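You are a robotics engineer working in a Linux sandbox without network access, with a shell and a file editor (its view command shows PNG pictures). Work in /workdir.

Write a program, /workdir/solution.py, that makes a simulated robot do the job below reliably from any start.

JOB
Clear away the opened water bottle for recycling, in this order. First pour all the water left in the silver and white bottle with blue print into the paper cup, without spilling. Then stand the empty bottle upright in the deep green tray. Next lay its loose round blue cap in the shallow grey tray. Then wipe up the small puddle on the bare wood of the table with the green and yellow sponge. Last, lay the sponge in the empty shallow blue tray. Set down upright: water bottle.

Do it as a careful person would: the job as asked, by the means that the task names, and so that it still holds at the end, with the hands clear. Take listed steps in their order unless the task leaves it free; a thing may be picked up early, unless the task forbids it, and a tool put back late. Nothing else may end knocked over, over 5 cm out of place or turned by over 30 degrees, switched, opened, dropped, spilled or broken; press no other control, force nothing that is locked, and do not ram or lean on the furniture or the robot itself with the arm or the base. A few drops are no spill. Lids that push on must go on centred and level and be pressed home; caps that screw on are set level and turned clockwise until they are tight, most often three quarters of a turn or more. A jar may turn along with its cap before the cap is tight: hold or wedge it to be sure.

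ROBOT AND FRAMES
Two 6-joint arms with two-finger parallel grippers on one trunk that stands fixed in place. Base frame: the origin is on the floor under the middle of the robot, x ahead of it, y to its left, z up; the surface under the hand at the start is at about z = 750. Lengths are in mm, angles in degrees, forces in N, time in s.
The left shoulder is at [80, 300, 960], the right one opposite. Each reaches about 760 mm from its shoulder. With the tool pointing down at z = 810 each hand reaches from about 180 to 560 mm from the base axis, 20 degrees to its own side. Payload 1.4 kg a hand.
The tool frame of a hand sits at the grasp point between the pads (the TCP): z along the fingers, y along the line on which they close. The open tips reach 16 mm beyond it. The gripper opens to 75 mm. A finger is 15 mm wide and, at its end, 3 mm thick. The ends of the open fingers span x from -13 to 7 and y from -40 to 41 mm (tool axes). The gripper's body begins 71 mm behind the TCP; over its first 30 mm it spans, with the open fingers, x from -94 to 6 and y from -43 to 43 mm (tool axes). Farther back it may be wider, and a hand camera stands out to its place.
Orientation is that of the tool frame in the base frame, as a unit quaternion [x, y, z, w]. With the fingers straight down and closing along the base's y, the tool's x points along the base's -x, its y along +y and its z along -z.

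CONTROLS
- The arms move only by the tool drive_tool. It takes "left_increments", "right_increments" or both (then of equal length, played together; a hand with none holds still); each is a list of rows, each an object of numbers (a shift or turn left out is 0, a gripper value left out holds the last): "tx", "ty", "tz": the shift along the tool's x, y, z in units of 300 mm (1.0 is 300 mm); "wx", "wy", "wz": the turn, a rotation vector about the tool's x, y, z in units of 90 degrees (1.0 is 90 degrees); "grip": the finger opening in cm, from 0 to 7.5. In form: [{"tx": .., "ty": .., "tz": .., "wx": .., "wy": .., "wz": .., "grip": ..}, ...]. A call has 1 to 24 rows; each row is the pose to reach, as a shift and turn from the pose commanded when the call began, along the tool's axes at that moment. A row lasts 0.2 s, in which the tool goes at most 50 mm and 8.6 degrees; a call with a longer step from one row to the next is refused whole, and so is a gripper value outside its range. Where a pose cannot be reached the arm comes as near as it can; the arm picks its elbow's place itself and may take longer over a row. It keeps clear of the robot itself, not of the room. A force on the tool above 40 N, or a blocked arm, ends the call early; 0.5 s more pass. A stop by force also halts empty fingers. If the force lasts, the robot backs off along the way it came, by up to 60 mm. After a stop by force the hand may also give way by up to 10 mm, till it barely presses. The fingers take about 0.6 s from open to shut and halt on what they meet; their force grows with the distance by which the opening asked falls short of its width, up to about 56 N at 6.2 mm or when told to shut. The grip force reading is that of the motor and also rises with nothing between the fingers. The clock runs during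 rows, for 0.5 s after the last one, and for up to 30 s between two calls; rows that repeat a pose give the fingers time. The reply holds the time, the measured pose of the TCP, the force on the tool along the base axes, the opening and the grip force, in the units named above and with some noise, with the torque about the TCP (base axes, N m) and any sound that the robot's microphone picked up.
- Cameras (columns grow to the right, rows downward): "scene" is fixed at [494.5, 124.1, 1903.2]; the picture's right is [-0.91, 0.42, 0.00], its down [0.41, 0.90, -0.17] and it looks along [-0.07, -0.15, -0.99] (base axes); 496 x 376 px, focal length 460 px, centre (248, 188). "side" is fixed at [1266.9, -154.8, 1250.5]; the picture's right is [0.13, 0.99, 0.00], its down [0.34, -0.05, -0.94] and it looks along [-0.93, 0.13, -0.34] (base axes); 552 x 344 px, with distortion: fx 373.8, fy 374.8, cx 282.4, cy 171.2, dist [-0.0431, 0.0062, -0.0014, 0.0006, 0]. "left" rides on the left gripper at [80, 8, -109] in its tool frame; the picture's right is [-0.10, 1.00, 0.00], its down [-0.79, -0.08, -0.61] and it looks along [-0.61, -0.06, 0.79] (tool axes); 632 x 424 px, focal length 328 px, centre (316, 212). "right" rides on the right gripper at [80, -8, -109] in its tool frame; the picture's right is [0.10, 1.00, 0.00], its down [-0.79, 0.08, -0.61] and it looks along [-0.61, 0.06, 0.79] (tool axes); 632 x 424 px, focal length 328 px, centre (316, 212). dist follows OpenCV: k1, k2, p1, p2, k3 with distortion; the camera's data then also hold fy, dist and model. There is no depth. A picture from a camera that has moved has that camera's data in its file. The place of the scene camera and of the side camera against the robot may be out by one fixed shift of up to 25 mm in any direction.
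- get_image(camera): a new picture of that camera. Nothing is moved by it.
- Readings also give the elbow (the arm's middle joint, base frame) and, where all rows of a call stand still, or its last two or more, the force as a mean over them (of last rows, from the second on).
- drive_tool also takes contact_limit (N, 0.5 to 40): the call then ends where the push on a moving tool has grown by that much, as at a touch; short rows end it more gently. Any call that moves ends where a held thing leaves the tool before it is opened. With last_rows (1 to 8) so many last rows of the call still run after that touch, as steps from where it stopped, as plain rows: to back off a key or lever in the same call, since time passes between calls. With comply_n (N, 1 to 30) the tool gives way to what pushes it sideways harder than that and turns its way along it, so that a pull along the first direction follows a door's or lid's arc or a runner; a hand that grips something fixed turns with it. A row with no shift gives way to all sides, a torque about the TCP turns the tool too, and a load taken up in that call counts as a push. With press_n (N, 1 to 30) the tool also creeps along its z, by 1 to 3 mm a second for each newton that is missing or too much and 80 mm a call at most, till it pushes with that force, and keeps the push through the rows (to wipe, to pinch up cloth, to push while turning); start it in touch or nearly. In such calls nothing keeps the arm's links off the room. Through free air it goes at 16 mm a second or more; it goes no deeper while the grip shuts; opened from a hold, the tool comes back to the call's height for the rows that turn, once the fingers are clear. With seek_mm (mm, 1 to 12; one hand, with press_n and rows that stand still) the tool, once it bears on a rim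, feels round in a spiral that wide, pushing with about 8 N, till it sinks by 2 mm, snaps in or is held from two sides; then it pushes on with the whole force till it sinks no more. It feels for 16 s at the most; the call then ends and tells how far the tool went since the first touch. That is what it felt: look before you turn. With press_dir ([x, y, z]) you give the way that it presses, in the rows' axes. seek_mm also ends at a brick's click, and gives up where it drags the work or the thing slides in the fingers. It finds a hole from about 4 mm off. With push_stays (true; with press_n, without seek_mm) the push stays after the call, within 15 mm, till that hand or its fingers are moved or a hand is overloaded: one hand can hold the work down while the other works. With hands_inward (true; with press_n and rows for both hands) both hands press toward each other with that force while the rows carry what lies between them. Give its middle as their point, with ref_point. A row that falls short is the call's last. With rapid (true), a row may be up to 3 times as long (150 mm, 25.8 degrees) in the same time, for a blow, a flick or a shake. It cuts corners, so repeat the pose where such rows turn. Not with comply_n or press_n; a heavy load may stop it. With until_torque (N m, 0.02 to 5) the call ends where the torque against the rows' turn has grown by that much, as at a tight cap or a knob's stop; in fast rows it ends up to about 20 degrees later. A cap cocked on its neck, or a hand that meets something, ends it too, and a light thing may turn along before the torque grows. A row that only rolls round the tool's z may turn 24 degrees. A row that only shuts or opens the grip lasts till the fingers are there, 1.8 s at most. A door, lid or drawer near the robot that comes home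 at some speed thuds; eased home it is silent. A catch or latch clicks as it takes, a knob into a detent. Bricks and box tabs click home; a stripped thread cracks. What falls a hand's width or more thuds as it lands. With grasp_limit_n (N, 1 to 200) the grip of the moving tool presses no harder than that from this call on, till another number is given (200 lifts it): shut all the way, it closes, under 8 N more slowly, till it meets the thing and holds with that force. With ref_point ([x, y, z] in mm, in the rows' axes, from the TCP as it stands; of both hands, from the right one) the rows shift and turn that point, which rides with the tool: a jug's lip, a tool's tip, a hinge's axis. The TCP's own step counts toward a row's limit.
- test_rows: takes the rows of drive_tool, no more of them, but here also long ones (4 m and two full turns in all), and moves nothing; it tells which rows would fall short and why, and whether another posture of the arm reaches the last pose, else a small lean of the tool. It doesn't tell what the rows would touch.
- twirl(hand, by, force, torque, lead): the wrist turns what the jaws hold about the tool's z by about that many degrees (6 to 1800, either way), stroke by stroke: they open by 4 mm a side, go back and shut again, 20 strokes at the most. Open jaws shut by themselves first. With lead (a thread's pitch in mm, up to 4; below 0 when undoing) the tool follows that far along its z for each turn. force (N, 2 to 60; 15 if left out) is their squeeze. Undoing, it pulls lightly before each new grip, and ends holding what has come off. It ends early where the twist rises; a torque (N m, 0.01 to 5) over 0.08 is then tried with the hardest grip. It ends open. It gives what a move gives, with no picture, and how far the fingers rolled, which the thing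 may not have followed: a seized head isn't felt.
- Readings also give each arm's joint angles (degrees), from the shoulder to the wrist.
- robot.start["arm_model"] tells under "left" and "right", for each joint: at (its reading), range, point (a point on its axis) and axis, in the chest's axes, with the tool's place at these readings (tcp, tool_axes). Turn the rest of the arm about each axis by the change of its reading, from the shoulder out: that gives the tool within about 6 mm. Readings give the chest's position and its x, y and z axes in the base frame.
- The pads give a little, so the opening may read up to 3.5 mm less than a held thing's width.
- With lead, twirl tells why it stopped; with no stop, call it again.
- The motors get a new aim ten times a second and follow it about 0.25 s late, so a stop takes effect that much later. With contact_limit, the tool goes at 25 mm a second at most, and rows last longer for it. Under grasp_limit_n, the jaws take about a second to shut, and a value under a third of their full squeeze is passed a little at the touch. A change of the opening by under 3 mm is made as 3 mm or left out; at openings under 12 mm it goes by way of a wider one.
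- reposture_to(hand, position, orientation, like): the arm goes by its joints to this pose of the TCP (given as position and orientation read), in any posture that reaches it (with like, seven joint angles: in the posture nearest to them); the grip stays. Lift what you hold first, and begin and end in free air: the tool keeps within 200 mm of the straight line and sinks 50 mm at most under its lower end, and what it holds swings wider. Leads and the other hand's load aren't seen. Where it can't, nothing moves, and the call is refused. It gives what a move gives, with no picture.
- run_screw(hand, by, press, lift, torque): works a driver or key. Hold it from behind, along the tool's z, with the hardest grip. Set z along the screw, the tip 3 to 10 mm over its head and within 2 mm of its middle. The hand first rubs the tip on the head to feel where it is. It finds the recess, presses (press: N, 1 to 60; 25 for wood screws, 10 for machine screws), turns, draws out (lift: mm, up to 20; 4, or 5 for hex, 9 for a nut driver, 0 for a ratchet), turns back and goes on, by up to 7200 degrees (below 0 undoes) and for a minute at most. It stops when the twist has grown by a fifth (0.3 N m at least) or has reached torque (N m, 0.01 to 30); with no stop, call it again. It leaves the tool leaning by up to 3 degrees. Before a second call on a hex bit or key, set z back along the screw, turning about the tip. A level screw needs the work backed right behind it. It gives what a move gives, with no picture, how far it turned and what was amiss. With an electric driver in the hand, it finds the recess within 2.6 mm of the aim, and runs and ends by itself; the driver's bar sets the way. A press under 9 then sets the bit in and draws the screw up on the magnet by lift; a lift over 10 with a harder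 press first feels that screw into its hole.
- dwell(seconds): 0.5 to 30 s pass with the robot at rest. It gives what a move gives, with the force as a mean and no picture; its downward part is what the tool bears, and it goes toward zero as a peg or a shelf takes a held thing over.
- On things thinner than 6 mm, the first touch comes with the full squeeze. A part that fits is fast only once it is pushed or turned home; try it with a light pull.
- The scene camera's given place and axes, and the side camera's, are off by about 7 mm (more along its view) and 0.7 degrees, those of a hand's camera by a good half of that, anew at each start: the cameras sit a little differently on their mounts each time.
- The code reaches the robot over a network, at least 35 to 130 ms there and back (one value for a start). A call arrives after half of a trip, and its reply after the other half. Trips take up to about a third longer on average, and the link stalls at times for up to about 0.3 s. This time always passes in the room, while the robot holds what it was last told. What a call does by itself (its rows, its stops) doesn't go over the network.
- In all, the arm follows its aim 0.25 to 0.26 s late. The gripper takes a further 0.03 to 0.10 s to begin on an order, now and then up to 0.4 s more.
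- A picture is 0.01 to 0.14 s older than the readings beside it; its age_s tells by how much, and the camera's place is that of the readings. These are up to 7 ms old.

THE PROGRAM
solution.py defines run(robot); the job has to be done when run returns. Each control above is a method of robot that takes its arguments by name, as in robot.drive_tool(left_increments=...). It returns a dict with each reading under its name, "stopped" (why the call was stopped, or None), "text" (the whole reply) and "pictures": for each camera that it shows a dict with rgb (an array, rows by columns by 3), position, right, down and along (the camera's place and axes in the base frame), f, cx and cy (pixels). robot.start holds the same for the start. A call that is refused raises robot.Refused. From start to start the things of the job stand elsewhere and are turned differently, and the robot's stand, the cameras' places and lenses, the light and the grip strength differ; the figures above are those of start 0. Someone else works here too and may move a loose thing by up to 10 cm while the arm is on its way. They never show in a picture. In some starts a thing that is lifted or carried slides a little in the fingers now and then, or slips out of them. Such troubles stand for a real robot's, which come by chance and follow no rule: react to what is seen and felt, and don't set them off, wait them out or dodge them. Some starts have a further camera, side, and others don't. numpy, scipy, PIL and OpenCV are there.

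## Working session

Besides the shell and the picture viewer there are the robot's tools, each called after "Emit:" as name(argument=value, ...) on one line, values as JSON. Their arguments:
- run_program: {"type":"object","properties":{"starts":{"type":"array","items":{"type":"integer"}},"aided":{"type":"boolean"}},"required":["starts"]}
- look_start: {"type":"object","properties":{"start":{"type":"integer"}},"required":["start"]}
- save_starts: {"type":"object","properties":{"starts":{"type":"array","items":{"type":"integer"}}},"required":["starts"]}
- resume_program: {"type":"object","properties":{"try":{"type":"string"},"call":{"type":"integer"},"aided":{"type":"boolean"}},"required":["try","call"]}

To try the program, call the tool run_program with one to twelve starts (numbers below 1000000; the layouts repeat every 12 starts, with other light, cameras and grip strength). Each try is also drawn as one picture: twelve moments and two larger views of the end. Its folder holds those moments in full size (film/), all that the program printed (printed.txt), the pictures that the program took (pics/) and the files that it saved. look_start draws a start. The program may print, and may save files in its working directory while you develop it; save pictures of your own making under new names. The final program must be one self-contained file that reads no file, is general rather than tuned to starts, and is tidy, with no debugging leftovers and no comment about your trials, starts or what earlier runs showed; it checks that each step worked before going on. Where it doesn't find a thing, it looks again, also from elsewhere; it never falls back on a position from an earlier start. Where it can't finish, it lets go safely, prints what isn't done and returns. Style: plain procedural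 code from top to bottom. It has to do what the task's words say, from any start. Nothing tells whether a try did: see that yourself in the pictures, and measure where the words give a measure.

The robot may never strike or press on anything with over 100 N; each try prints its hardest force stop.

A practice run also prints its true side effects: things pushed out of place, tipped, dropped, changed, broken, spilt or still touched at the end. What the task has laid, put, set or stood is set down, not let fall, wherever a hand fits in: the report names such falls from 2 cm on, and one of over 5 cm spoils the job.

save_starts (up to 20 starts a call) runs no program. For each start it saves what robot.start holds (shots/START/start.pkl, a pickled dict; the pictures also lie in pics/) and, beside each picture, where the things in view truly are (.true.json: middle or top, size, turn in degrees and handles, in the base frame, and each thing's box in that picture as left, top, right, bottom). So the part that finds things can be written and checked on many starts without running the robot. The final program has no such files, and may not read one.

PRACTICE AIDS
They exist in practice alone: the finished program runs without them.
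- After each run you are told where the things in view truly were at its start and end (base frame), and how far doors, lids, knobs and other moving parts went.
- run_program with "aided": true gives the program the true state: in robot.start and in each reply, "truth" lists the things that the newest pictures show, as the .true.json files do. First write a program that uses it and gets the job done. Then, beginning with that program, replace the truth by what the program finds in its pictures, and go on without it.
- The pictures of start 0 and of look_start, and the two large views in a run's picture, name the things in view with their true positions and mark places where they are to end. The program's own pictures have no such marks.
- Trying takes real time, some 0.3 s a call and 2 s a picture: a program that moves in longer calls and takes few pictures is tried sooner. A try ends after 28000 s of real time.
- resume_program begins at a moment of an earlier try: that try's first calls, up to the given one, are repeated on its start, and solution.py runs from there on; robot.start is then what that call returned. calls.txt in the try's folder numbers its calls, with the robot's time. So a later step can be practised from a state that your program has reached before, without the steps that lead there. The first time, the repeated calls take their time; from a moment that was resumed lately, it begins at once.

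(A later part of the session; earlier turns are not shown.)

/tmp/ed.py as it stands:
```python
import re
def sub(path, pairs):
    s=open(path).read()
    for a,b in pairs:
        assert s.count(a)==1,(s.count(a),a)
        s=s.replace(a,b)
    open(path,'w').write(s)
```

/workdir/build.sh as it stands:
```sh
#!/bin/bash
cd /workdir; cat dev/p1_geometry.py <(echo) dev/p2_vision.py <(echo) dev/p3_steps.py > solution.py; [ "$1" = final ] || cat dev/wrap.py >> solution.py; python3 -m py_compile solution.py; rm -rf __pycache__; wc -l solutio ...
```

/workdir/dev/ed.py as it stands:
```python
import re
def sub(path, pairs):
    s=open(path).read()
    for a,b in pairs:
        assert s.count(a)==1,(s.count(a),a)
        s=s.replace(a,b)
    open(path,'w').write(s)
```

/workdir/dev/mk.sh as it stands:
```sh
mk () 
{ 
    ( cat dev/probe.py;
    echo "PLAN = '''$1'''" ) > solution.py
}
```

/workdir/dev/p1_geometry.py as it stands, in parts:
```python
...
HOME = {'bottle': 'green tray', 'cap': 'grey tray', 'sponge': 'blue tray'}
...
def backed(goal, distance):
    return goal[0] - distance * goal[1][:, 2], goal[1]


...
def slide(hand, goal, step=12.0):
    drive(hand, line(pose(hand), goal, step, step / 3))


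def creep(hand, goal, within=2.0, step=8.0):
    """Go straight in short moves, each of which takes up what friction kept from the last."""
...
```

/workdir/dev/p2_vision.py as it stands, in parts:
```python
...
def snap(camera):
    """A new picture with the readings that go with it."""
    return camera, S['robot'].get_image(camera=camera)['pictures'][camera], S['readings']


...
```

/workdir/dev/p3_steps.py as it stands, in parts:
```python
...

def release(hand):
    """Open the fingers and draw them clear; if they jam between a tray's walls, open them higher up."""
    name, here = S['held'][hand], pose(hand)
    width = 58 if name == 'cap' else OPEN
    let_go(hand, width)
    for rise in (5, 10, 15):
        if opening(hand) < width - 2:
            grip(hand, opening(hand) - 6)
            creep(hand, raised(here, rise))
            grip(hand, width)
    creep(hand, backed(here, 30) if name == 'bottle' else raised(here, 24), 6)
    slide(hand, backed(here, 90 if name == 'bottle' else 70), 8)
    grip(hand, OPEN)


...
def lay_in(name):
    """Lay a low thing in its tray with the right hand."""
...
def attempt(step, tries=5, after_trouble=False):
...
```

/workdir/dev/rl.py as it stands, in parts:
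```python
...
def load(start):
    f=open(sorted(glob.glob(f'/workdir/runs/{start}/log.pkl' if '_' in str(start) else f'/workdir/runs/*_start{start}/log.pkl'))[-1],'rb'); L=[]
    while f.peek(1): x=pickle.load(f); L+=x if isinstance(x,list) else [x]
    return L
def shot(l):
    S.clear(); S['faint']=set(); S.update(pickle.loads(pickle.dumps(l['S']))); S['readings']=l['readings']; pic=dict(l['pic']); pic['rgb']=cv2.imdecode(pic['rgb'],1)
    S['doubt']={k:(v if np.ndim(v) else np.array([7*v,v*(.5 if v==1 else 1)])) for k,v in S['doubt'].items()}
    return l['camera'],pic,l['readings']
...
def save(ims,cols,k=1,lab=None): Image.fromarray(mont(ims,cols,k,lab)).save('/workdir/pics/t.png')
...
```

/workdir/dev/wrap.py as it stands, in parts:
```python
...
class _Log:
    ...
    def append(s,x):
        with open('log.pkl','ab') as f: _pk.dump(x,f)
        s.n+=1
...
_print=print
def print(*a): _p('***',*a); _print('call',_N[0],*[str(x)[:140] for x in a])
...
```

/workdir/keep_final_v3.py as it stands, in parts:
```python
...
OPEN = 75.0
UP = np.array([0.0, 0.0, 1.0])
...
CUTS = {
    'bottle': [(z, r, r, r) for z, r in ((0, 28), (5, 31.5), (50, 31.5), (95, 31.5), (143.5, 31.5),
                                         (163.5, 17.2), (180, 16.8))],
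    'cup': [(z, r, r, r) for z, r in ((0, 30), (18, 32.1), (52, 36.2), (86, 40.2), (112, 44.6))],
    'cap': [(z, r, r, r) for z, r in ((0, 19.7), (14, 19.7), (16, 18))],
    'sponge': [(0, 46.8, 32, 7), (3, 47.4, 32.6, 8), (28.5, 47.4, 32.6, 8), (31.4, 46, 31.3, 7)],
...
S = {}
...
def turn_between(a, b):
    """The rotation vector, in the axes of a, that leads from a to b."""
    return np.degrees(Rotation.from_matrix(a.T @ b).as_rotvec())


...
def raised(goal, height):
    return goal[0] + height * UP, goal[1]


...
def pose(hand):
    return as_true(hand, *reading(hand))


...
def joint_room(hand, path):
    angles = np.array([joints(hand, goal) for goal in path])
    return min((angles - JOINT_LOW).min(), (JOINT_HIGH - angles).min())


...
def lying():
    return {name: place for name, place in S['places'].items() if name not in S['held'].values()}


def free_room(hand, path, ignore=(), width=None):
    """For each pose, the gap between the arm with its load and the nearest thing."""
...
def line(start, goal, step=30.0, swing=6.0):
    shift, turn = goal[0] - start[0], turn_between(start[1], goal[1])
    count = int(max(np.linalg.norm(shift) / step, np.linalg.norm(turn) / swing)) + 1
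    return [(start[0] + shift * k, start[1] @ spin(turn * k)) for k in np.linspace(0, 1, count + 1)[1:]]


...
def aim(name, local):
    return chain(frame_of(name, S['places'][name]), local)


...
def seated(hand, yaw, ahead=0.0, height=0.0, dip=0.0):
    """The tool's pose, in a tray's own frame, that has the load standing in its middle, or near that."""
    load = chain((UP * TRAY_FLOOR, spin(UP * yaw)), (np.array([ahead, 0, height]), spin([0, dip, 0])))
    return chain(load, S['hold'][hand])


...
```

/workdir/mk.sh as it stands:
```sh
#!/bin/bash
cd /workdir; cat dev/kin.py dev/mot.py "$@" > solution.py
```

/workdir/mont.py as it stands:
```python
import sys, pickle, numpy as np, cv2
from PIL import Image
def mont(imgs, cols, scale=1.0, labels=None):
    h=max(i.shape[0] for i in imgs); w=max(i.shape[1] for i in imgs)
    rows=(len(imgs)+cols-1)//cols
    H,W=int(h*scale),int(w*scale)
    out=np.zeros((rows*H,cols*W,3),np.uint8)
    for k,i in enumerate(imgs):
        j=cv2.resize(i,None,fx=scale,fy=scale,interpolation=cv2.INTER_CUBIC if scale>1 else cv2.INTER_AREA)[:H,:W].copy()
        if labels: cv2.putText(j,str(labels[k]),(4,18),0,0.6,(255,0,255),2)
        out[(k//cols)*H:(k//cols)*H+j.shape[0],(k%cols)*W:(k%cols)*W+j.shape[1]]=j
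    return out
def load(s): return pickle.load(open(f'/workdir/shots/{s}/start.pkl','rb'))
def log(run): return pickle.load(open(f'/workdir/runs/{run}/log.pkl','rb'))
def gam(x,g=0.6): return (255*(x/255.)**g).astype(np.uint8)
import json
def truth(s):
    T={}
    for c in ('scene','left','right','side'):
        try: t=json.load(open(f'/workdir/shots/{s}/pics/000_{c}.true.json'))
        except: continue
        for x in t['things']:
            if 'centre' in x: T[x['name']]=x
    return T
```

Emit:
resume_program(try="030_start1006", call=309, aided=true)

```text
start 1006: the program ran to its end; ended at 425 s after 23 calls; force stops 0; side effects: sponge is still touched; picture: runs/033_start1006/film.png
truly, at the start (base frame, mm): water can middle [555.0, 178.0, 840.0], turned 90.0 degrees; paper cup middle [499.0, 67.0, 806.0], turned -18.0 degrees; green dice tray top [439.0, 357.0, 752.0], turned 99.0 degrees; water can cap middle [410.0, 0.0, 758.0], turned -90.0 degrees; grey plate tray top [590.0, -200.0, 752.0], turned 0.0 degrees; sponge middle [405.0, -127.0, 766.0]; blue card tray top [449.0, -270.0, 752.0], turned 68.0 degrees; blue card tray middle [449.0, -270.0, 755.0], turned -22.0 degrees; green dice tray middle [439.0, 357.0, 764.0], turned 9.0 degrees; grey plate tray middle [590.0, -200.0, 756.0], turned -90.0 degrees; white charging plug middle [711.0, -335.0, 754.0], turned 90.0 degrees; chip card reader middle [700.0, -416.0, 771.0], turned -180.0 degrees; spray bottle trigger middle [410.0, -638.0, 975.0], turned to -0.0 degrees (shut 0.0, open 20.0); laminated guide board middle [707.0, 430.0, 752.0], turned 180.0 degrees; rubber stamp middle [660.0, -530.0, 790.0], turned -90.0 degrees; round power plug middle [710.0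, -135.0, 755.0], turned 90.0 degrees
truly, at the end (base frame, mm): water can middle [437.0, 352.0, 842.0], turned 122.0 degrees; paper cup middle [499.0, 67.0, 806.0], turned -18.0 degrees; green dice tray top [439.0, 357.0, 752.0], turned 99.0 degrees; water can cap middle [592.0, -199.0, 760.0], turned -120.0 degrees; grey plate tray top [590.0, -200.0, 752.0], turned 0.0 degrees; sponge middle [460.0, -266.0, 812.0]; blue card tray top [450.0, -267.0, 752.0], turned 68.0 degrees; blue card tray middle [450.0, -267.0, 755.0], turned -22.0 degrees; grey plate tray middle [590.0, -200.0, 756.0], turned -90.0 degrees; white charging plug middle [711.0, -335.0, 754.0], turned 90.0 degrees; chip card reader middle [700.0, -416.0, 771.0], turned -180.0 degrees; round power plug middle [710.0, -135.0, 755.0], turned 90.0 degrees; rubber stamp middle [660.0, -530.0, 790.0], turned -90.0 degrees; black touchscreen wallet middle [716.0, -37.0, 756.0], turned -169.0 degrees; white charging lead middle [822.0, -289.0, 753.0]; spray bottle trigger middle [410.0, -638.0, 975.0], turned to -0.0 degrees (shut 0.0, open 20.0)
truly, parts that move: spray bottle trigger turns from 0 (shut) to 20 (open) degrees: -0 at the start, -0 to -0 on the way, -0 at the end
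held hand [0. 0. 0.] 43.6 5.3 ('sponge', [8.3, -60.9, 770.0]) ('blue card tray', [7.4, -60.2, 755.0])
grip 75 hand [-0.1  0.1 -0.5] 74.9 0.1 ('sponge', [8.8, -61.7, 768.0]) ('blue card tray', [7.4, -60.2, 755.0])
(0, 0, 12) hand [-2.9  5.4  1.5] 74.9 0.0 ('sponge', [8.6, -59.5, 769.0]) ('blue card tray', [7.4, -60.2, 755.0])
(0, 0, 18) hand [-1.1 -0.8 19.5] 74.9 0.2 ('sponge', [11.7, -65.5, 776.0]) ('blue card tray', [7.4, -60.2, 755.0])
(0, 0, 24) hand [-1.  -1.4 22.8] 74.9 0.2 ('sponge', [12.3, -66.6, 778.0]) ('blue card tray', [7.4, -60.2, 755.0])
wait hand [-0.5 -1.8 23.2] 74.9 0.0 ('sponge', [11.4, -67.1, 779.0]) ('blue card tray', [7.4, -60.2, 755.0])
wait hand [-0.3 -2.4 23.5] 74.9 0.1 ('sponge', [11.9, -68.0, 779.0]) ('blue card tray', [7.4, -60.2, 755.0])
(0, 0, 30) hand [-0.5 -2.4 29.7] 74.9 0.1 ('sponge', [13.0, -70.1, 783.0]) ('blue card tray', [7.4, -60.2, 755.0])
(0, 0, 36) hand [ 0.6 -3.7 36.5] 74.9 0.2 ('sponge', [14.0, -72.2, 787.0]) ('blue card tray', [7.4, -60.2, 755.0])
(0, 0, 44) hand [ 0.2 -3.3 44.3] 74.9 0.1 ('sponge', [14.3, -71.5, 794.0]) ('blue card tray', [7.4, -60.2, 755.0])
(0, 0, 52) hand [-0.4 -4.  50.9] 74.9 0.0 ('sponge', [14.3, -72.0, 801.0]) ('blue card tray', [7.4, -60.2, 755.0])
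(0, 0, 60) hand [-0.  -5.1 61.2] 74.9 0.1 ('sponge', [14.3, -72.9, 811.0]) ('blue card tray', [7.4, -60.2, 755.0])
```

```bash
cd /workdir && P=runs/033_start1006/pics; ls runs/033_start1006/film; ./py - <<'EOF'
from rl import *
ps=sorted(glob.glob('runs/033_start1006/pics/*right.png'))
ims=[gam(np.array(Image.open(p).convert('RGB'))[0:300,150:480],.7) for p in (ps[1],ps[2],ps[4],ps[8],ps[-1])]
f=sorted(glob.glob('runs/033_start1006/film/*.png')); a=Image.open(f[-1]).convert('RGB'); print(a.size)
save(ims,3,1.6,['open','up12','up24','up36','up60'])
EOF
```

```text
00_407s.png
01_407s.png
02_407s.png
03_407s.png
04_407s.png
05_407s.png
06_425s.png
07_425s.png
08_425s.png
09_425s.png
10_425s.png
11_425s.png
(640, 400)
```

View /workdir/pics/t.png

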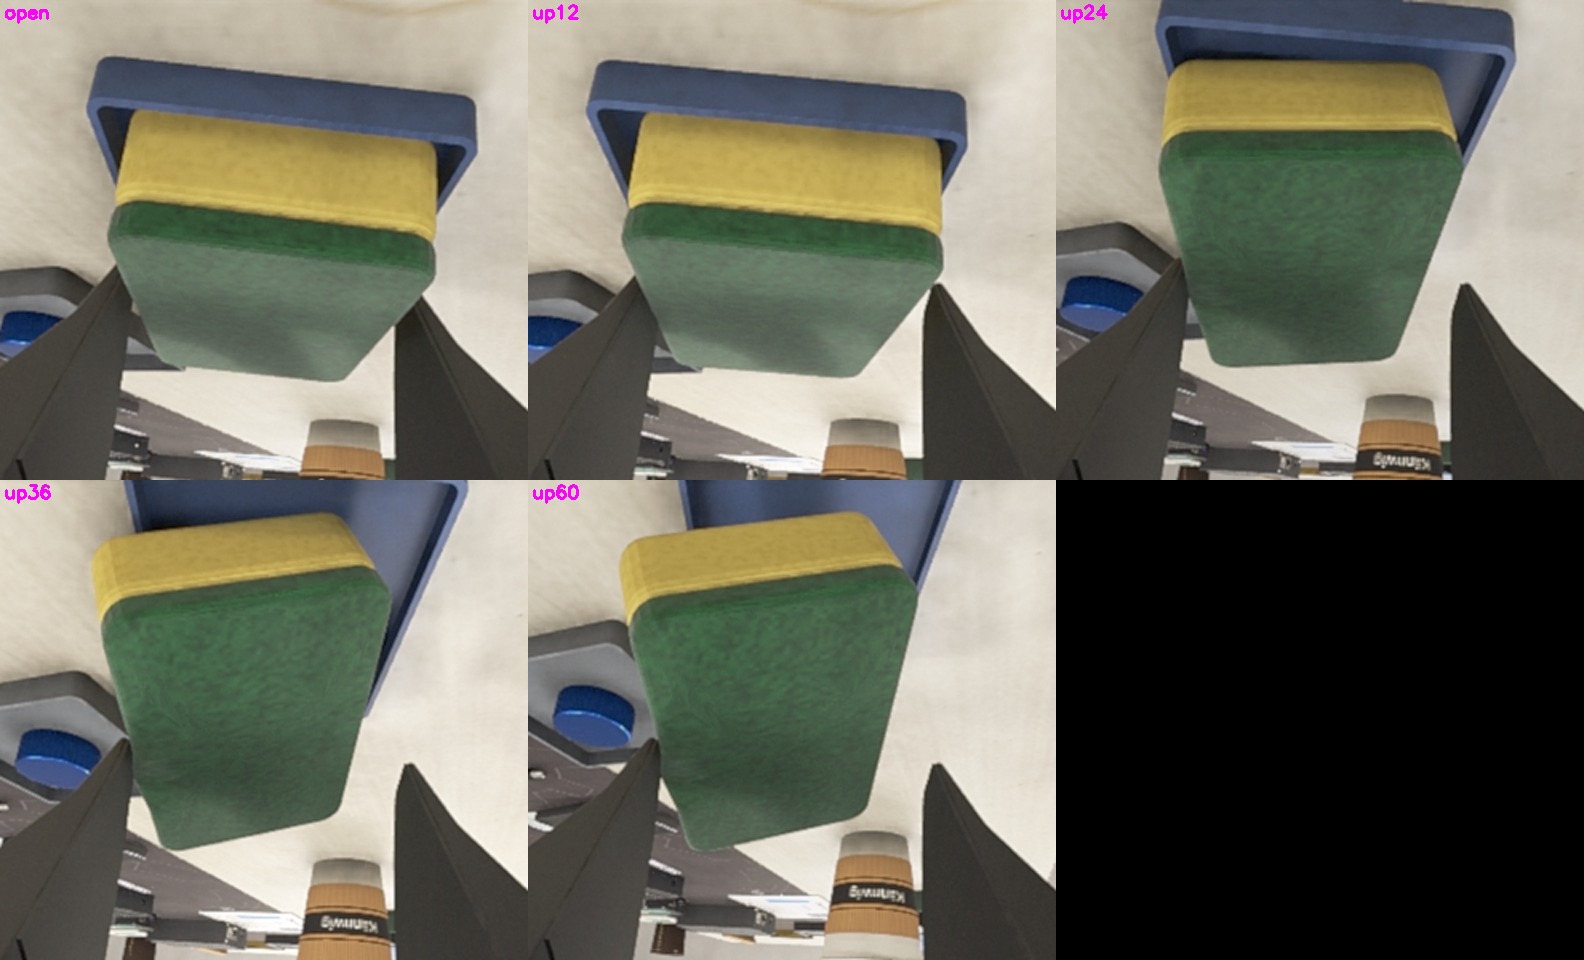

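```bash
cd /workdir && . dev/mk.sh; mk "grip(75); go(0,0,12); go(-10,0,4); go(-20,0,4); go(-30,0,4); go(-40,0,4); go(-50,0,4); go(-60,0,4); go(-70,0,8); go(-80,0,20); go(-80,0,50)"
```

```text
(no output)
```

Emit:
resume_program(try="030_start1006", call=309, aided=true)

```text
start 1006: the program ran to its end; ended at 418 s after 23 calls; force stops 0; side effects: none; picture: runs/034_start1006/film.png
truly, at the start (base frame, mm): water can middle [555.0, 178.0, 840.0], turned 90.0 degrees; paper cup middle [499.0, 67.0, 806.0], turned -18.0 degrees; green dice tray top [439.0, 357.0, 752.0], turned 99.0 degrees; water can cap middle [410.0, 0.0, 758.0], turned -90.0 degrees; grey plate tray top [590.0, -200.0, 752.0], turned 0.0 degrees; sponge middle [405.0, -127.0, 766.0]; blue card tray top [449.0, -270.0, 752.0], turned 68.0 degrees; blue card tray middle [449.0, -270.0, 755.0], turned -22.0 degrees; green dice tray middle [439.0, 357.0, 764.0], turned 9.0 degrees; grey plate tray middle [590.0, -200.0, 756.0], turned -90.0 degrees; white charging plug middle [711.0, -335.0, 754.0], turned 90.0 degrees; chip card reader middle [700.0, -416.0, 771.0], turned -180.0 degrees; spray bottle trigger middle [410.0, -638.0, 975.0], turned to -0.0 degrees (shut 0.0, open 20.0); laminated guide board middle [707.0, 430.0, 752.0], turned 180.0 degrees; rubber stamp middle [660.0, -530.0, 790.0], turned -90.0 degrees; round power plug middle [710.0, -135.0, 755.0], turned 90.0 degrees
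truly, at the end (base frame, mm): water can middle [437.0, 352.0, 842.0], turned 122.0 degrees; paper cup middle [499.0, 67.0, 806.0], turned -18.0 degrees; green dice tray top [439.0, 357.0, 752.0], turned 99.0 degrees; water can cap middle [592.0, -199.0, 760.0], turned -120.0 degrees; grey plate tray top [590.0, -200.0, 752.0], turned 0.0 degrees; sponge middle [450.0, -266.0, 768.0]; blue card tray top [450.0, -267.0, 752.0], turned 68.0 degrees; blue card tray middle [450.0, -267.0, 755.0], turned -22.0 degrees; grey plate tray middle [590.0, -200.0, 756.0], turned -90.0 degrees; chip card reader middle [700.0, -416.0, 771.0], turned -180.0 degrees; white charging plug middle [711.0, -335.0, 754.0], turned 90.0 degrees; rubber stamp middle [660.0, -530.0, 790.0], turned -90.0 degrees; spray bottle trigger middle [410.0, -638.0, 975.0], turned to -0.0 degrees (shut 0.0, open 20.0); spray bottle middle [410.0, -675.0, 885.0], turned -90.0 degrees; round power plug middle [710.0, -135.0, 755.0], turned 90.0 degrees; green dice tray middle [439.0, 357.0, 764.0], turned 9.0 degrees
truly, parts that move: spray bottle trigger turns from 0 (shut) to 20 (open) degrees: -0 at the start, -0 to -0 on the way, -0 at the end
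held hand [0. 0. 0.] 43.6 5.3 ('sponge', [8.3, -60.9, 770.0]) ('blue card tray', [7.4, -60.2, 755.0])
grip 75 hand [-0.1  0.1 -0.5] 74.9 0.1 ('sponge', [8.8, -61.7, 768.0]) ('blue card tray', [7.4, -60.2, 755.0])
(0, 0, 12) hand [-2.7  5.4  1.6] 74.9 0.0 ('sponge', [9.1, -60.4, 769.0]) ('blue card tray', [7.4, -60.2, 755.0])
(-10, 0, 4) hand [-10.6   1.3   5.3] 74.9 0.2 ('sponge', [8.3, -60.8, 768.0]) ('blue card tray', [7.4, -60.2, 755.0])
(-20, 0, 4) hand [-18.4  -2.4   6.5] 74.9 0.2 ('sponge', [8.3, -60.8, 768.0]) ('blue card tray', [7.4, -60.2, 755.0])
(-30, 0, 4) hand [-28.7   2.4   5.1] 74.9 0.0 ('sponge', [8.3, -60.8, 768.0]) ('blue card tray', [7.4, -60.2, 755.0])
(-40, 0, 4) hand [-40.    2.9   4. ] 74.9 0.0 ('sponge', [8.3, -60.8, 768.0]) ('blue card tray', [7.4, -60.2, 755.0])
(-50, 0, 4) hand [-49.4   4.9   4. ] 74.9 0.1 ('sponge', [8.3, -60.8, 768.0]) ('blue card tray', [7.4, -60.2, 755.0])
(-60, 0, 4) hand [-61.    5.9   4. ] 74.9 0.2 ('sponge', [8.3, -60.8, 768.0]) ('blue card tray', [7.4, -60.2, 755.0])
(-70, 0, 8) hand [-70.    7.4   8.4] 74.9 0.1 ('sponge', [8.3, -60.8, 768.0]) ('blue card tray', [7.4, -60.2, 755.0])
(-80, 0, 20) hand [-80.4  11.7  17.7] 74.9 0.0 ('sponge', [8.3, -60.8, 768.0]) ('blue card tray', [7.4, -60.2, 755.0])
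(-80, 0, 50) hand [-81.6   4.6  50.4] 74.9 0.1 ('sponge', [8.3, -60.8, 768.0]) ('blue card tray', [7.4, -60.2, 755.0])
```

```bash
cd /workdir; . dev/mk.sh; mk "grip(75); go(0,0,40); go(0,0,60)"
```

```text
(no output)
```

Emit:
resume_program(try="030_start1006", call=309, aided=true)

```text
start 1006: the program ran to its end; ended at 411 s after 7 calls; force stops 0; side effects: none; picture: runs/035_start1006/film.png
truly, at the start (base frame, mm): water can middle [555.0, 178.0, 840.0], turned 90.0 degrees; paper cup middle [499.0, 67.0, 806.0], turned -18.0 degrees; green dice tray top [439.0, 357.0, 752.0], turned 99.0 degrees; water can cap middle [410.0, 0.0, 758.0], turned -90.0 degrees; grey plate tray top [590.0, -200.0, 752.0], turned 0.0 degrees; sponge middle [405.0, -127.0, 766.0]; blue card tray top [449.0, -270.0, 752.0], turned 68.0 degrees; blue card tray middle [449.0, -270.0, 755.0], turned -22.0 degrees; green dice tray middle [439.0, 357.0, 764.0], turned 9.0 degrees; grey plate tray middle [590.0, -200.0, 756.0], turned -90.0 degrees; white charging plug middle [711.0, -335.0, 754.0], turned 90.0 degrees; chip card reader middle [700.0, -416.0, 771.0], turned -180.0 degrees; spray bottle trigger middle [410.0, -638.0, 975.0], turned to -0.0 degrees (shut 0.0, open 20.0); laminated guide board middle [707.0, 430.0, 752.0], turned 180.0 degrees; rubber stamp middle [660.0, -530.0, 790.0], turned -90.0 degrees; round power plug middle [710.0, -135.0, 755.0], turned 90.0 degrees
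truly, at the end (base frame, mm): water can middle [437.0, 352.0, 842.0], turned 122.0 degrees; paper cup middle [499.0, 67.0, 806.0], turned -18.0 degrees; green dice tray top [439.0, 357.0, 752.0], turned 99.0 degrees; water can cap middle [592.0, -199.0, 760.0], turned -120.0 degrees; grey plate tray top [590.0, -200.0, 752.0], turned 0.0 degrees; sponge middle [457.0, -264.0, 774.0]; blue card tray top [450.0, -267.0, 752.0], turned 68.0 degrees; blue card tray middle [450.0, -267.0, 755.0], turned -22.0 degrees; grey plate tray middle [590.0, -200.0, 756.0], turned -90.0 degrees; white charging plug middle [711.0, -335.0, 754.0], turned 90.0 degrees; chip card reader middle [700.0, -416.0, 771.0], turned -180.0 degrees; round power plug middle [710.0, -135.0, 755.0], turned 90.0 degrees; rubber stamp middle [660.0, -530.0, 790.0], turned -90.0 degrees; black touchscreen wallet middle [716.0, -37.0, 756.0], turned -169.0 degrees; white charging lead middle [822.0, -289.0, 753.0]; spray bottle trigger middle [410.0, -638.0, 975.0], turned to -0.0 degrees (shut 0.0, open 20.0)
truly, parts that move: spray bottle trigger turns from 0 (shut) to 20 (open) degrees: -0 at the start, -0 to -0 on the way, -0 at the end
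held hand [0. 0. 0.] 43.6 5.3 ('sponge', [8.3, -60.9, 770.0]) ('blue card tray', [7.4, -60.2, 755.0])
grip 75 hand [-0.1  0.1 -0.5] 74.9 0.1 ('sponge', [8.8, -61.7, 768.0]) ('blue card tray', [7.4, -60.2, 755.0])
(0, 0, 40) hand [-2.9  3.8 30. ] 74.9 0.0 ('sponge', [10.2, -63.3, 782.0]) ('blue card tray', [7.4, -60.2, 755.0])
(0, 0, 60) hand [ 0.  -5.6 62.1] 74.9 0.2 ('sponge', [13.6, -66.7, 774.0]) ('blue card tray', [7.4, -60.2, 755.0])
```

```bash
cd /workdir; . dev/mk.sh; mk "grip(75); go(0,0,12); go(0,0,18); go(0,0,24); go(0,0,12); go(0,0,6); go(0,-4,6); go(0,-4,12); go(0,-4,18); go(0,-4,24); go(0,-4,36); go(0,-4,50)"
```

```text
(no output)
```

Emit:
resume_program(try="030_start1006", call=309, aided=true)

```text
start 1006: the program ran to its end; ended at 418 s after 25 calls; force stops 0; side effects: none; picture: runs/036_start1006/film.png
truly, at the start (base frame, mm): water can middle [555.0, 178.0, 840.0], turned 90.0 degrees; paper cup middle [499.0, 67.0, 806.0], turned -18.0 degrees; green dice tray top [439.0, 357.0, 752.0], turned 99.0 degrees; water can cap middle [410.0, 0.0, 758.0], turned -90.0 degrees; grey plate tray top [590.0, -200.0, 752.0], turned 0.0 degrees; sponge middle [405.0, -127.0, 766.0]; blue card tray top [449.0, -270.0, 752.0], turned 68.0 degrees; blue card tray middle [449.0, -270.0, 755.0], turned -22.0 degrees; green dice tray middle [439.0, 357.0, 764.0], turned 9.0 degrees; grey plate tray middle [590.0, -200.0, 756.0], turned -90.0 degrees; white charging plug middle [711.0, -335.0, 754.0], turned 90.0 degrees; chip card reader middle [700.0, -416.0, 771.0], turned -180.0 degrees; spray bottle trigger middle [410.0, -638.0, 975.0], turned to -0.0 degrees (shut 0.0, open 20.0); laminated guide board middle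 [707.0, 430.0, 752.0], turned 180.0 degrees; rubber stamp middle [660.0, -530.0, 790.0], turned -90.0 degrees; round power plug middle [710.0, -135.0, 755.0], turned 90.0 degrees
truly, at the end (base frame, mm): water can middle [437.0, 352.0, 842.0], turned 122.0 degrees; paper cup middle [499.0, 67.0, 806.0], turned -18.0 degrees; green dice tray top [439.0, 357.0, 752.0], turned 99.0 degrees; water can cap middle [592.0, -199.0, 760.0], turned -120.0 degrees; grey plate tray top [590.0, -200.0, 752.0], turned 0.0 degrees; sponge middle [453.0, -267.0, 771.0]; blue card tray top [450.0, -268.0, 752.0], turned 68.0 degrees; blue card tray middle [450.0, -268.0, 755.0], turned -22.0 degrees; grey plate tray middle [590.0, -200.0, 756.0], turned -90.0 degrees; white charging plug middle [711.0, -335.0, 754.0], turned 90.0 degrees; chip card reader middle [700.0, -416.0, 771.0], turned -180.0 degrees; round power plug middle [710.0, -135.0, 755.0], turned 90.0 degrees; rubber stamp middle [660.0, -530.0, 790.0], turned -90.0 degrees; black touchscreen wallet middle [716.0, -37.0, 756.0], turned -169.0 degrees; white charging lead middle [822.0, -289.0, 753.0]; round power lead middle [822.0, -181.0, 753.0]
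truly, parts that move: spray bottle trigger turns from 0 (shut) to 20 (open) degrees: -0 at the start, -0 to -0 on the way, -0 at the end
held hand [0. 0. 0.] 43.6 5.3 ('sponge', [8.3, -60.9, 770.0]) ('blue card tray', [7.4, -60.2, 755.0])
grip 75 hand [-0.1  0.1 -0.5] 74.9 0.1 ('sponge', [8.8, -61.7, 768.0]) ('blue card tray', [7.4, -60.2, 755.0])
(0, 0, 12) hand [-2.9  5.4  1.5] 74.9 0.0 ('sponge', [8.6, -59.5, 769.0]) ('blue card tray', [7.4, -60.2, 755.0])
(0, 0, 18) hand [-1.1 -0.8 19.5] 74.9 0.2 ('sponge', [11.7, -65.5, 776.0]) ('blue card tray', [7.4, -60.2, 755.0])
(0, 0, 24) hand [-0.7 -1.7 23.5] 74.9 0.2 ('sponge', [11.4, -67.1, 779.0]) ('blue card tray', [7.4, -60.2, 755.0])
(0, 0, 12) hand [ 2.7 -6.7 23.2] 74.9 0.0 ('sponge', [14.2, -73.8, 779.0]) ('blue card tray', [7.4, -60.2, 755.0])
(0, 0, 6) hand [ 1.7 -4.   7.7] 74.9 0.0 ('sponge', [11.3, -70.1, 772.0]) ('blue card tray', [6.6, -60.6, 755.0])
(0, -4, 6) hand [ 1.2 -4.3  6.1] 74.9 0.1 ('sponge', [11.3, -70.1, 772.0]) ('blue card tray', [6.6, -60.6, 755.0])
(0, -4, 12) hand [-0.3 -2.7  6.1] 74.9 0.0 ('sponge', [10.2, -68.3, 772.0]) ('blue card tray', [6.6, -60.6, 755.0])
(0, -4, 18) hand [-2.7  1.4 12.5] 74.9 0.1 ('sponge', [9.0, -64.2, 771.0]) ('blue card tray', [6.6, -60.6, 755.0])
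(0, -4, 24) hand [ 1.4 -7.1 25.3] 74.9 0.0 ('sponge', [9.0, -64.2, 771.0]) ('blue card tray', [6.6, -60.6, 755.0])
(0, -4, 36) hand [-0.7 -7.2 36.1] 74.9 0.1 ('sponge', [9.0, -64.2, 771.0]) ('blue card tray', [6.6, -60.6, 755.0])
(0, -4, 50) hand [-0.4 -7.9 50.4] 74.9 0.0 ('sponge', [9.0, -64.2, 771.0]) ('blue card tray', [6.6, -60.6, 755.0])
```

```bash
cd /workdir && cp keep_final_v3.py solution.py && cat > dev/texit.py <<'EOF'
from rl import *
import os
def drawn_back(goal, distance):
    return goal[0] + distance * np.cross(UP, goal[1][:, 1]), goal[1]
for f in sorted(glob.glob('runs/*/log.pkl')):
    d=f.split('/')[1]
    if int(d[:3])<int(sys.argv[1]): continue
    try: L=load(d)
    except Exception as e: continue
    ls=[l for l in L if l['who'].startswith('lay_sponge/check_load') and l['S']['held']['right']=='sponge']
    if len(ls)<2: continue
    l=ls[1]; shot(l)
    t='blue tray'; here=pose('right')
    goal=min((aim(t,seated('right',y,1,1,0)) for y in (0,180)),key=lambda g:np.linalg.norm(turn_between(g[1],here[1])))
    end=drawn_back(raised(goal,4),60)
    path=line(goal,end,10)+[raised(end,50)]
    pitch=np.degrees(np.arcsin(-goal[1][2,2]))
    per={n:free_room('right',path,[m for m in list(CUTS)+['table'] if m!=n],OPEN).min() for n in lying()}
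    print(d,'tray',S['places'][t],'pitch %.0f'%pitch,'joint %.1f'%joint_room('right',path),'table %.1f'%free_room('right',path,list(CUTS),OPEN).min(),{k:round(v) for k,v in per.items() if v<40})
EOF
./py dev/texit.py 20
```

```text
020_start600 tray [ 410.2 -375.2   -1.7] pitch 57 joint 26.3 table 16.1 {'blue tray': 6}
020_start601 tray [ 467.5 -304.9   56.7] pitch 55 joint 54.6 table 18.0 {'blue tray': 8}
020_start603 tray [ 409.8 -359.2   12.2] pitch 56 joint 27.1 table 17.0 {'blue tray': 7}
020_start604 tray [ 438.2 -304.2  107.7] pitch 55 joint 34.3 table 17.8 {'blue tray': 8}
020_start605 tray [ 535.  -408.1   89.7] pitch 55 joint 14.3 table 18.1 {'grey tray': 29, 'blue tray': 8}
020_start606 tray [ 459.  -447.9   35.4] pitch 55 joint 53.1 table 17.3 {'blue tray': 7}
020_start607 tray [ 502.8 -396.2    1.5] pitch 56 joint 43.0 table 19.6 {'blue tray': 10}
020_start608 tray [ 448.3 -343.1   89.4] pitch 57 joint 16.9 table 15.8 {'grey tray': 40, 'blue tray': 6}
020_start609 tray [ 410.4 -417.8  103.4] pitch 55 joint 46.5 table 15.9 {'blue tray': 6}
020_start610 tray [ 428.9 -284.5   67.1] pitch 57 joint 41.8 table 18.7 {'blue tray': 9}
020_start611 tray [ 353.9 -354.1   12.3] pitch 57 joint 21.0 table 15.9 {'blue tray': 6}
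021_start102 tray [ 480.4 -417.2   34.7] pitch 56 joint 54.8 table 16.4 {'blue tray': 7}
021_start305 tray [ 541.5 -404.1   90.9] pitch 56 joint 12.0 table 19.6 {'grey tray': 26, 'blue tray': 10}
021_start406 tray [ 450.4 -297.1   67.3] pitch 56 joint 42.1 table 20.0 {'blue tray': 10}
021_start602 tray [ 366.9 -345.8   91.8] pitch 56 joint 10.4 table 17.5 {'blue tray': 7}
028_start902 tray [ 389.6 -322.1   91.2] pitch 57 joint 11.1 table 19.0 {'blue tray': 9}
028_start905 tray [ 554.  -414.7   91.6] pitch 57 joint 13.9 table 18.1 {'grey tray': 23, 'blue tray': 8}
028_start907 tray [ 506.7 -373.9    1.9] pitch 54 joint 41.8 table 18.4 {'grey tray': 40, 'blue tray': 8}
029_start703 tray [ 477.5 -418.9    1.5] pitch 54 joint 41.2 table 18.7 {'blue tray': 9}
029_start711 tray [ 433.9 -382.6   11.7] pitch 57 joint 29.0 table 17.4 {'blue tray': 7}
029_start809 tray [ 557.8 -390.2   90.8] pitch 56 joint 15.9 table 18.9 {'grey tray': 27, 'blue tray': 9}
029_start902 tray [ 389.9 -321.7   91.3] pitch 55 joint 10.0 table 20.8 {'blue tray': 11}
029_start905 tray [ 554.1 -415.6   91.5] pitch 55 joint 15.8 table 19.4 {'grey tray': 26, 'blue tray': 9}
029_start908 tray [ 450.2 -361.1   88.8] pitch 56 joint 16.1 table 15.7 {'blue tray': 6}
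```

```bash
cd /workdir && ./py - <<'EOF'
from ed import sub
sub('dev/p3_steps.py',[
('''def release(hand):
    """Open the fingers and draw them clear; if they jam between a tray's walls, open them higher up."""
''','''def slide_off(hand):
    """Draw the open fingers level off the sponge's end, if there is room; rising, they can snag its pad."""
    position, axes = raised(pose(hand), 4)
    behind = position + 60 * np.cross(UP, axes[:, 1]), axes
    path = line((position, axes), behind, 10) + [raised(behind, 50)]
    if joint_room(hand, path) < 2 or free_room(hand, path, ('sponge', 'table', HOME['sponge'])).min() < 3:
        return False
    creep(hand, behind, 6)
    slide(hand, path[-1], 8)
    return True


def release(hand):
    """Open the fingers and draw them clear; if they jam between a tray's walls, open them higher up."""
'''),
('''    creep(hand, backed(here, 30) if name == 'bottle' else raised(here, 24), 6)
    slide(hand, backed(here, 90 if name == 'bottle' else 70), 8)
''','''    if name != 'sponge' or not slide_off(hand):
        creep(hand, backed(here, 30) if name == 'bottle' else raised(here, 24), 6)
        slide(hand, backed(here, 90 if name == 'bottle' else 70), 8)
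''')])
EOF
cat > dev/stress.py <<'EOF'

# ---- practice: repeated releases with a fingertip pushed into the sponge
_MODE=[0,True]; _off=slide_off; _REP=[]
def _rel():
    snap('right','+x'); s,t=_T['sponge'],_T['blue card tray']; a=np.radians(t['yaw']+90); d=np.array(s['centre'])-t['centre']
    return np.array([d[0]*np.cos(a)+d[1]*np.sin(a),d[1]*np.cos(a)-d[0]*np.sin(a),s['centre'][2]]),np.array(t['centre'][:2])
_B=[None]
def slide_off(hand):
    _B[0]=_rel()
    if _MODE[0]:
        p,R=pose(hand); creep(hand,(p+_MODE[0]*R[:,1],R),2.5)
    return _MODE[1] and (_off(hand) or _print('no room'))
_release=release
def release(hand):
    _release(hand); a=_rel()
    _REP.append(f"{'new' if _MODE[1] else 'old'}{_MODE[0]:+d}: {_B[0][0]}->{a[0]} tray {np.linalg.norm(a[1]-_B[0][1]):.0f}")
_prep=prepare
def _one(): lay_in('sponge')
def prepare():
    _prep()
    for m in ((0,True),(6,True),(-6,True),(6,True),(-6,True),(6,False),(-6,False)):
        _MODE[:]=m; attempt(_one,2)
    _print('\n'.join(_REP)); raise SystemExit
_run0=run
def run(robot):
    try: _run0(robot)
    except SystemExit: pass
EOF
./build.sh && cat dev/stress.py >> solution.py
```

```text
1542 solution.py
```

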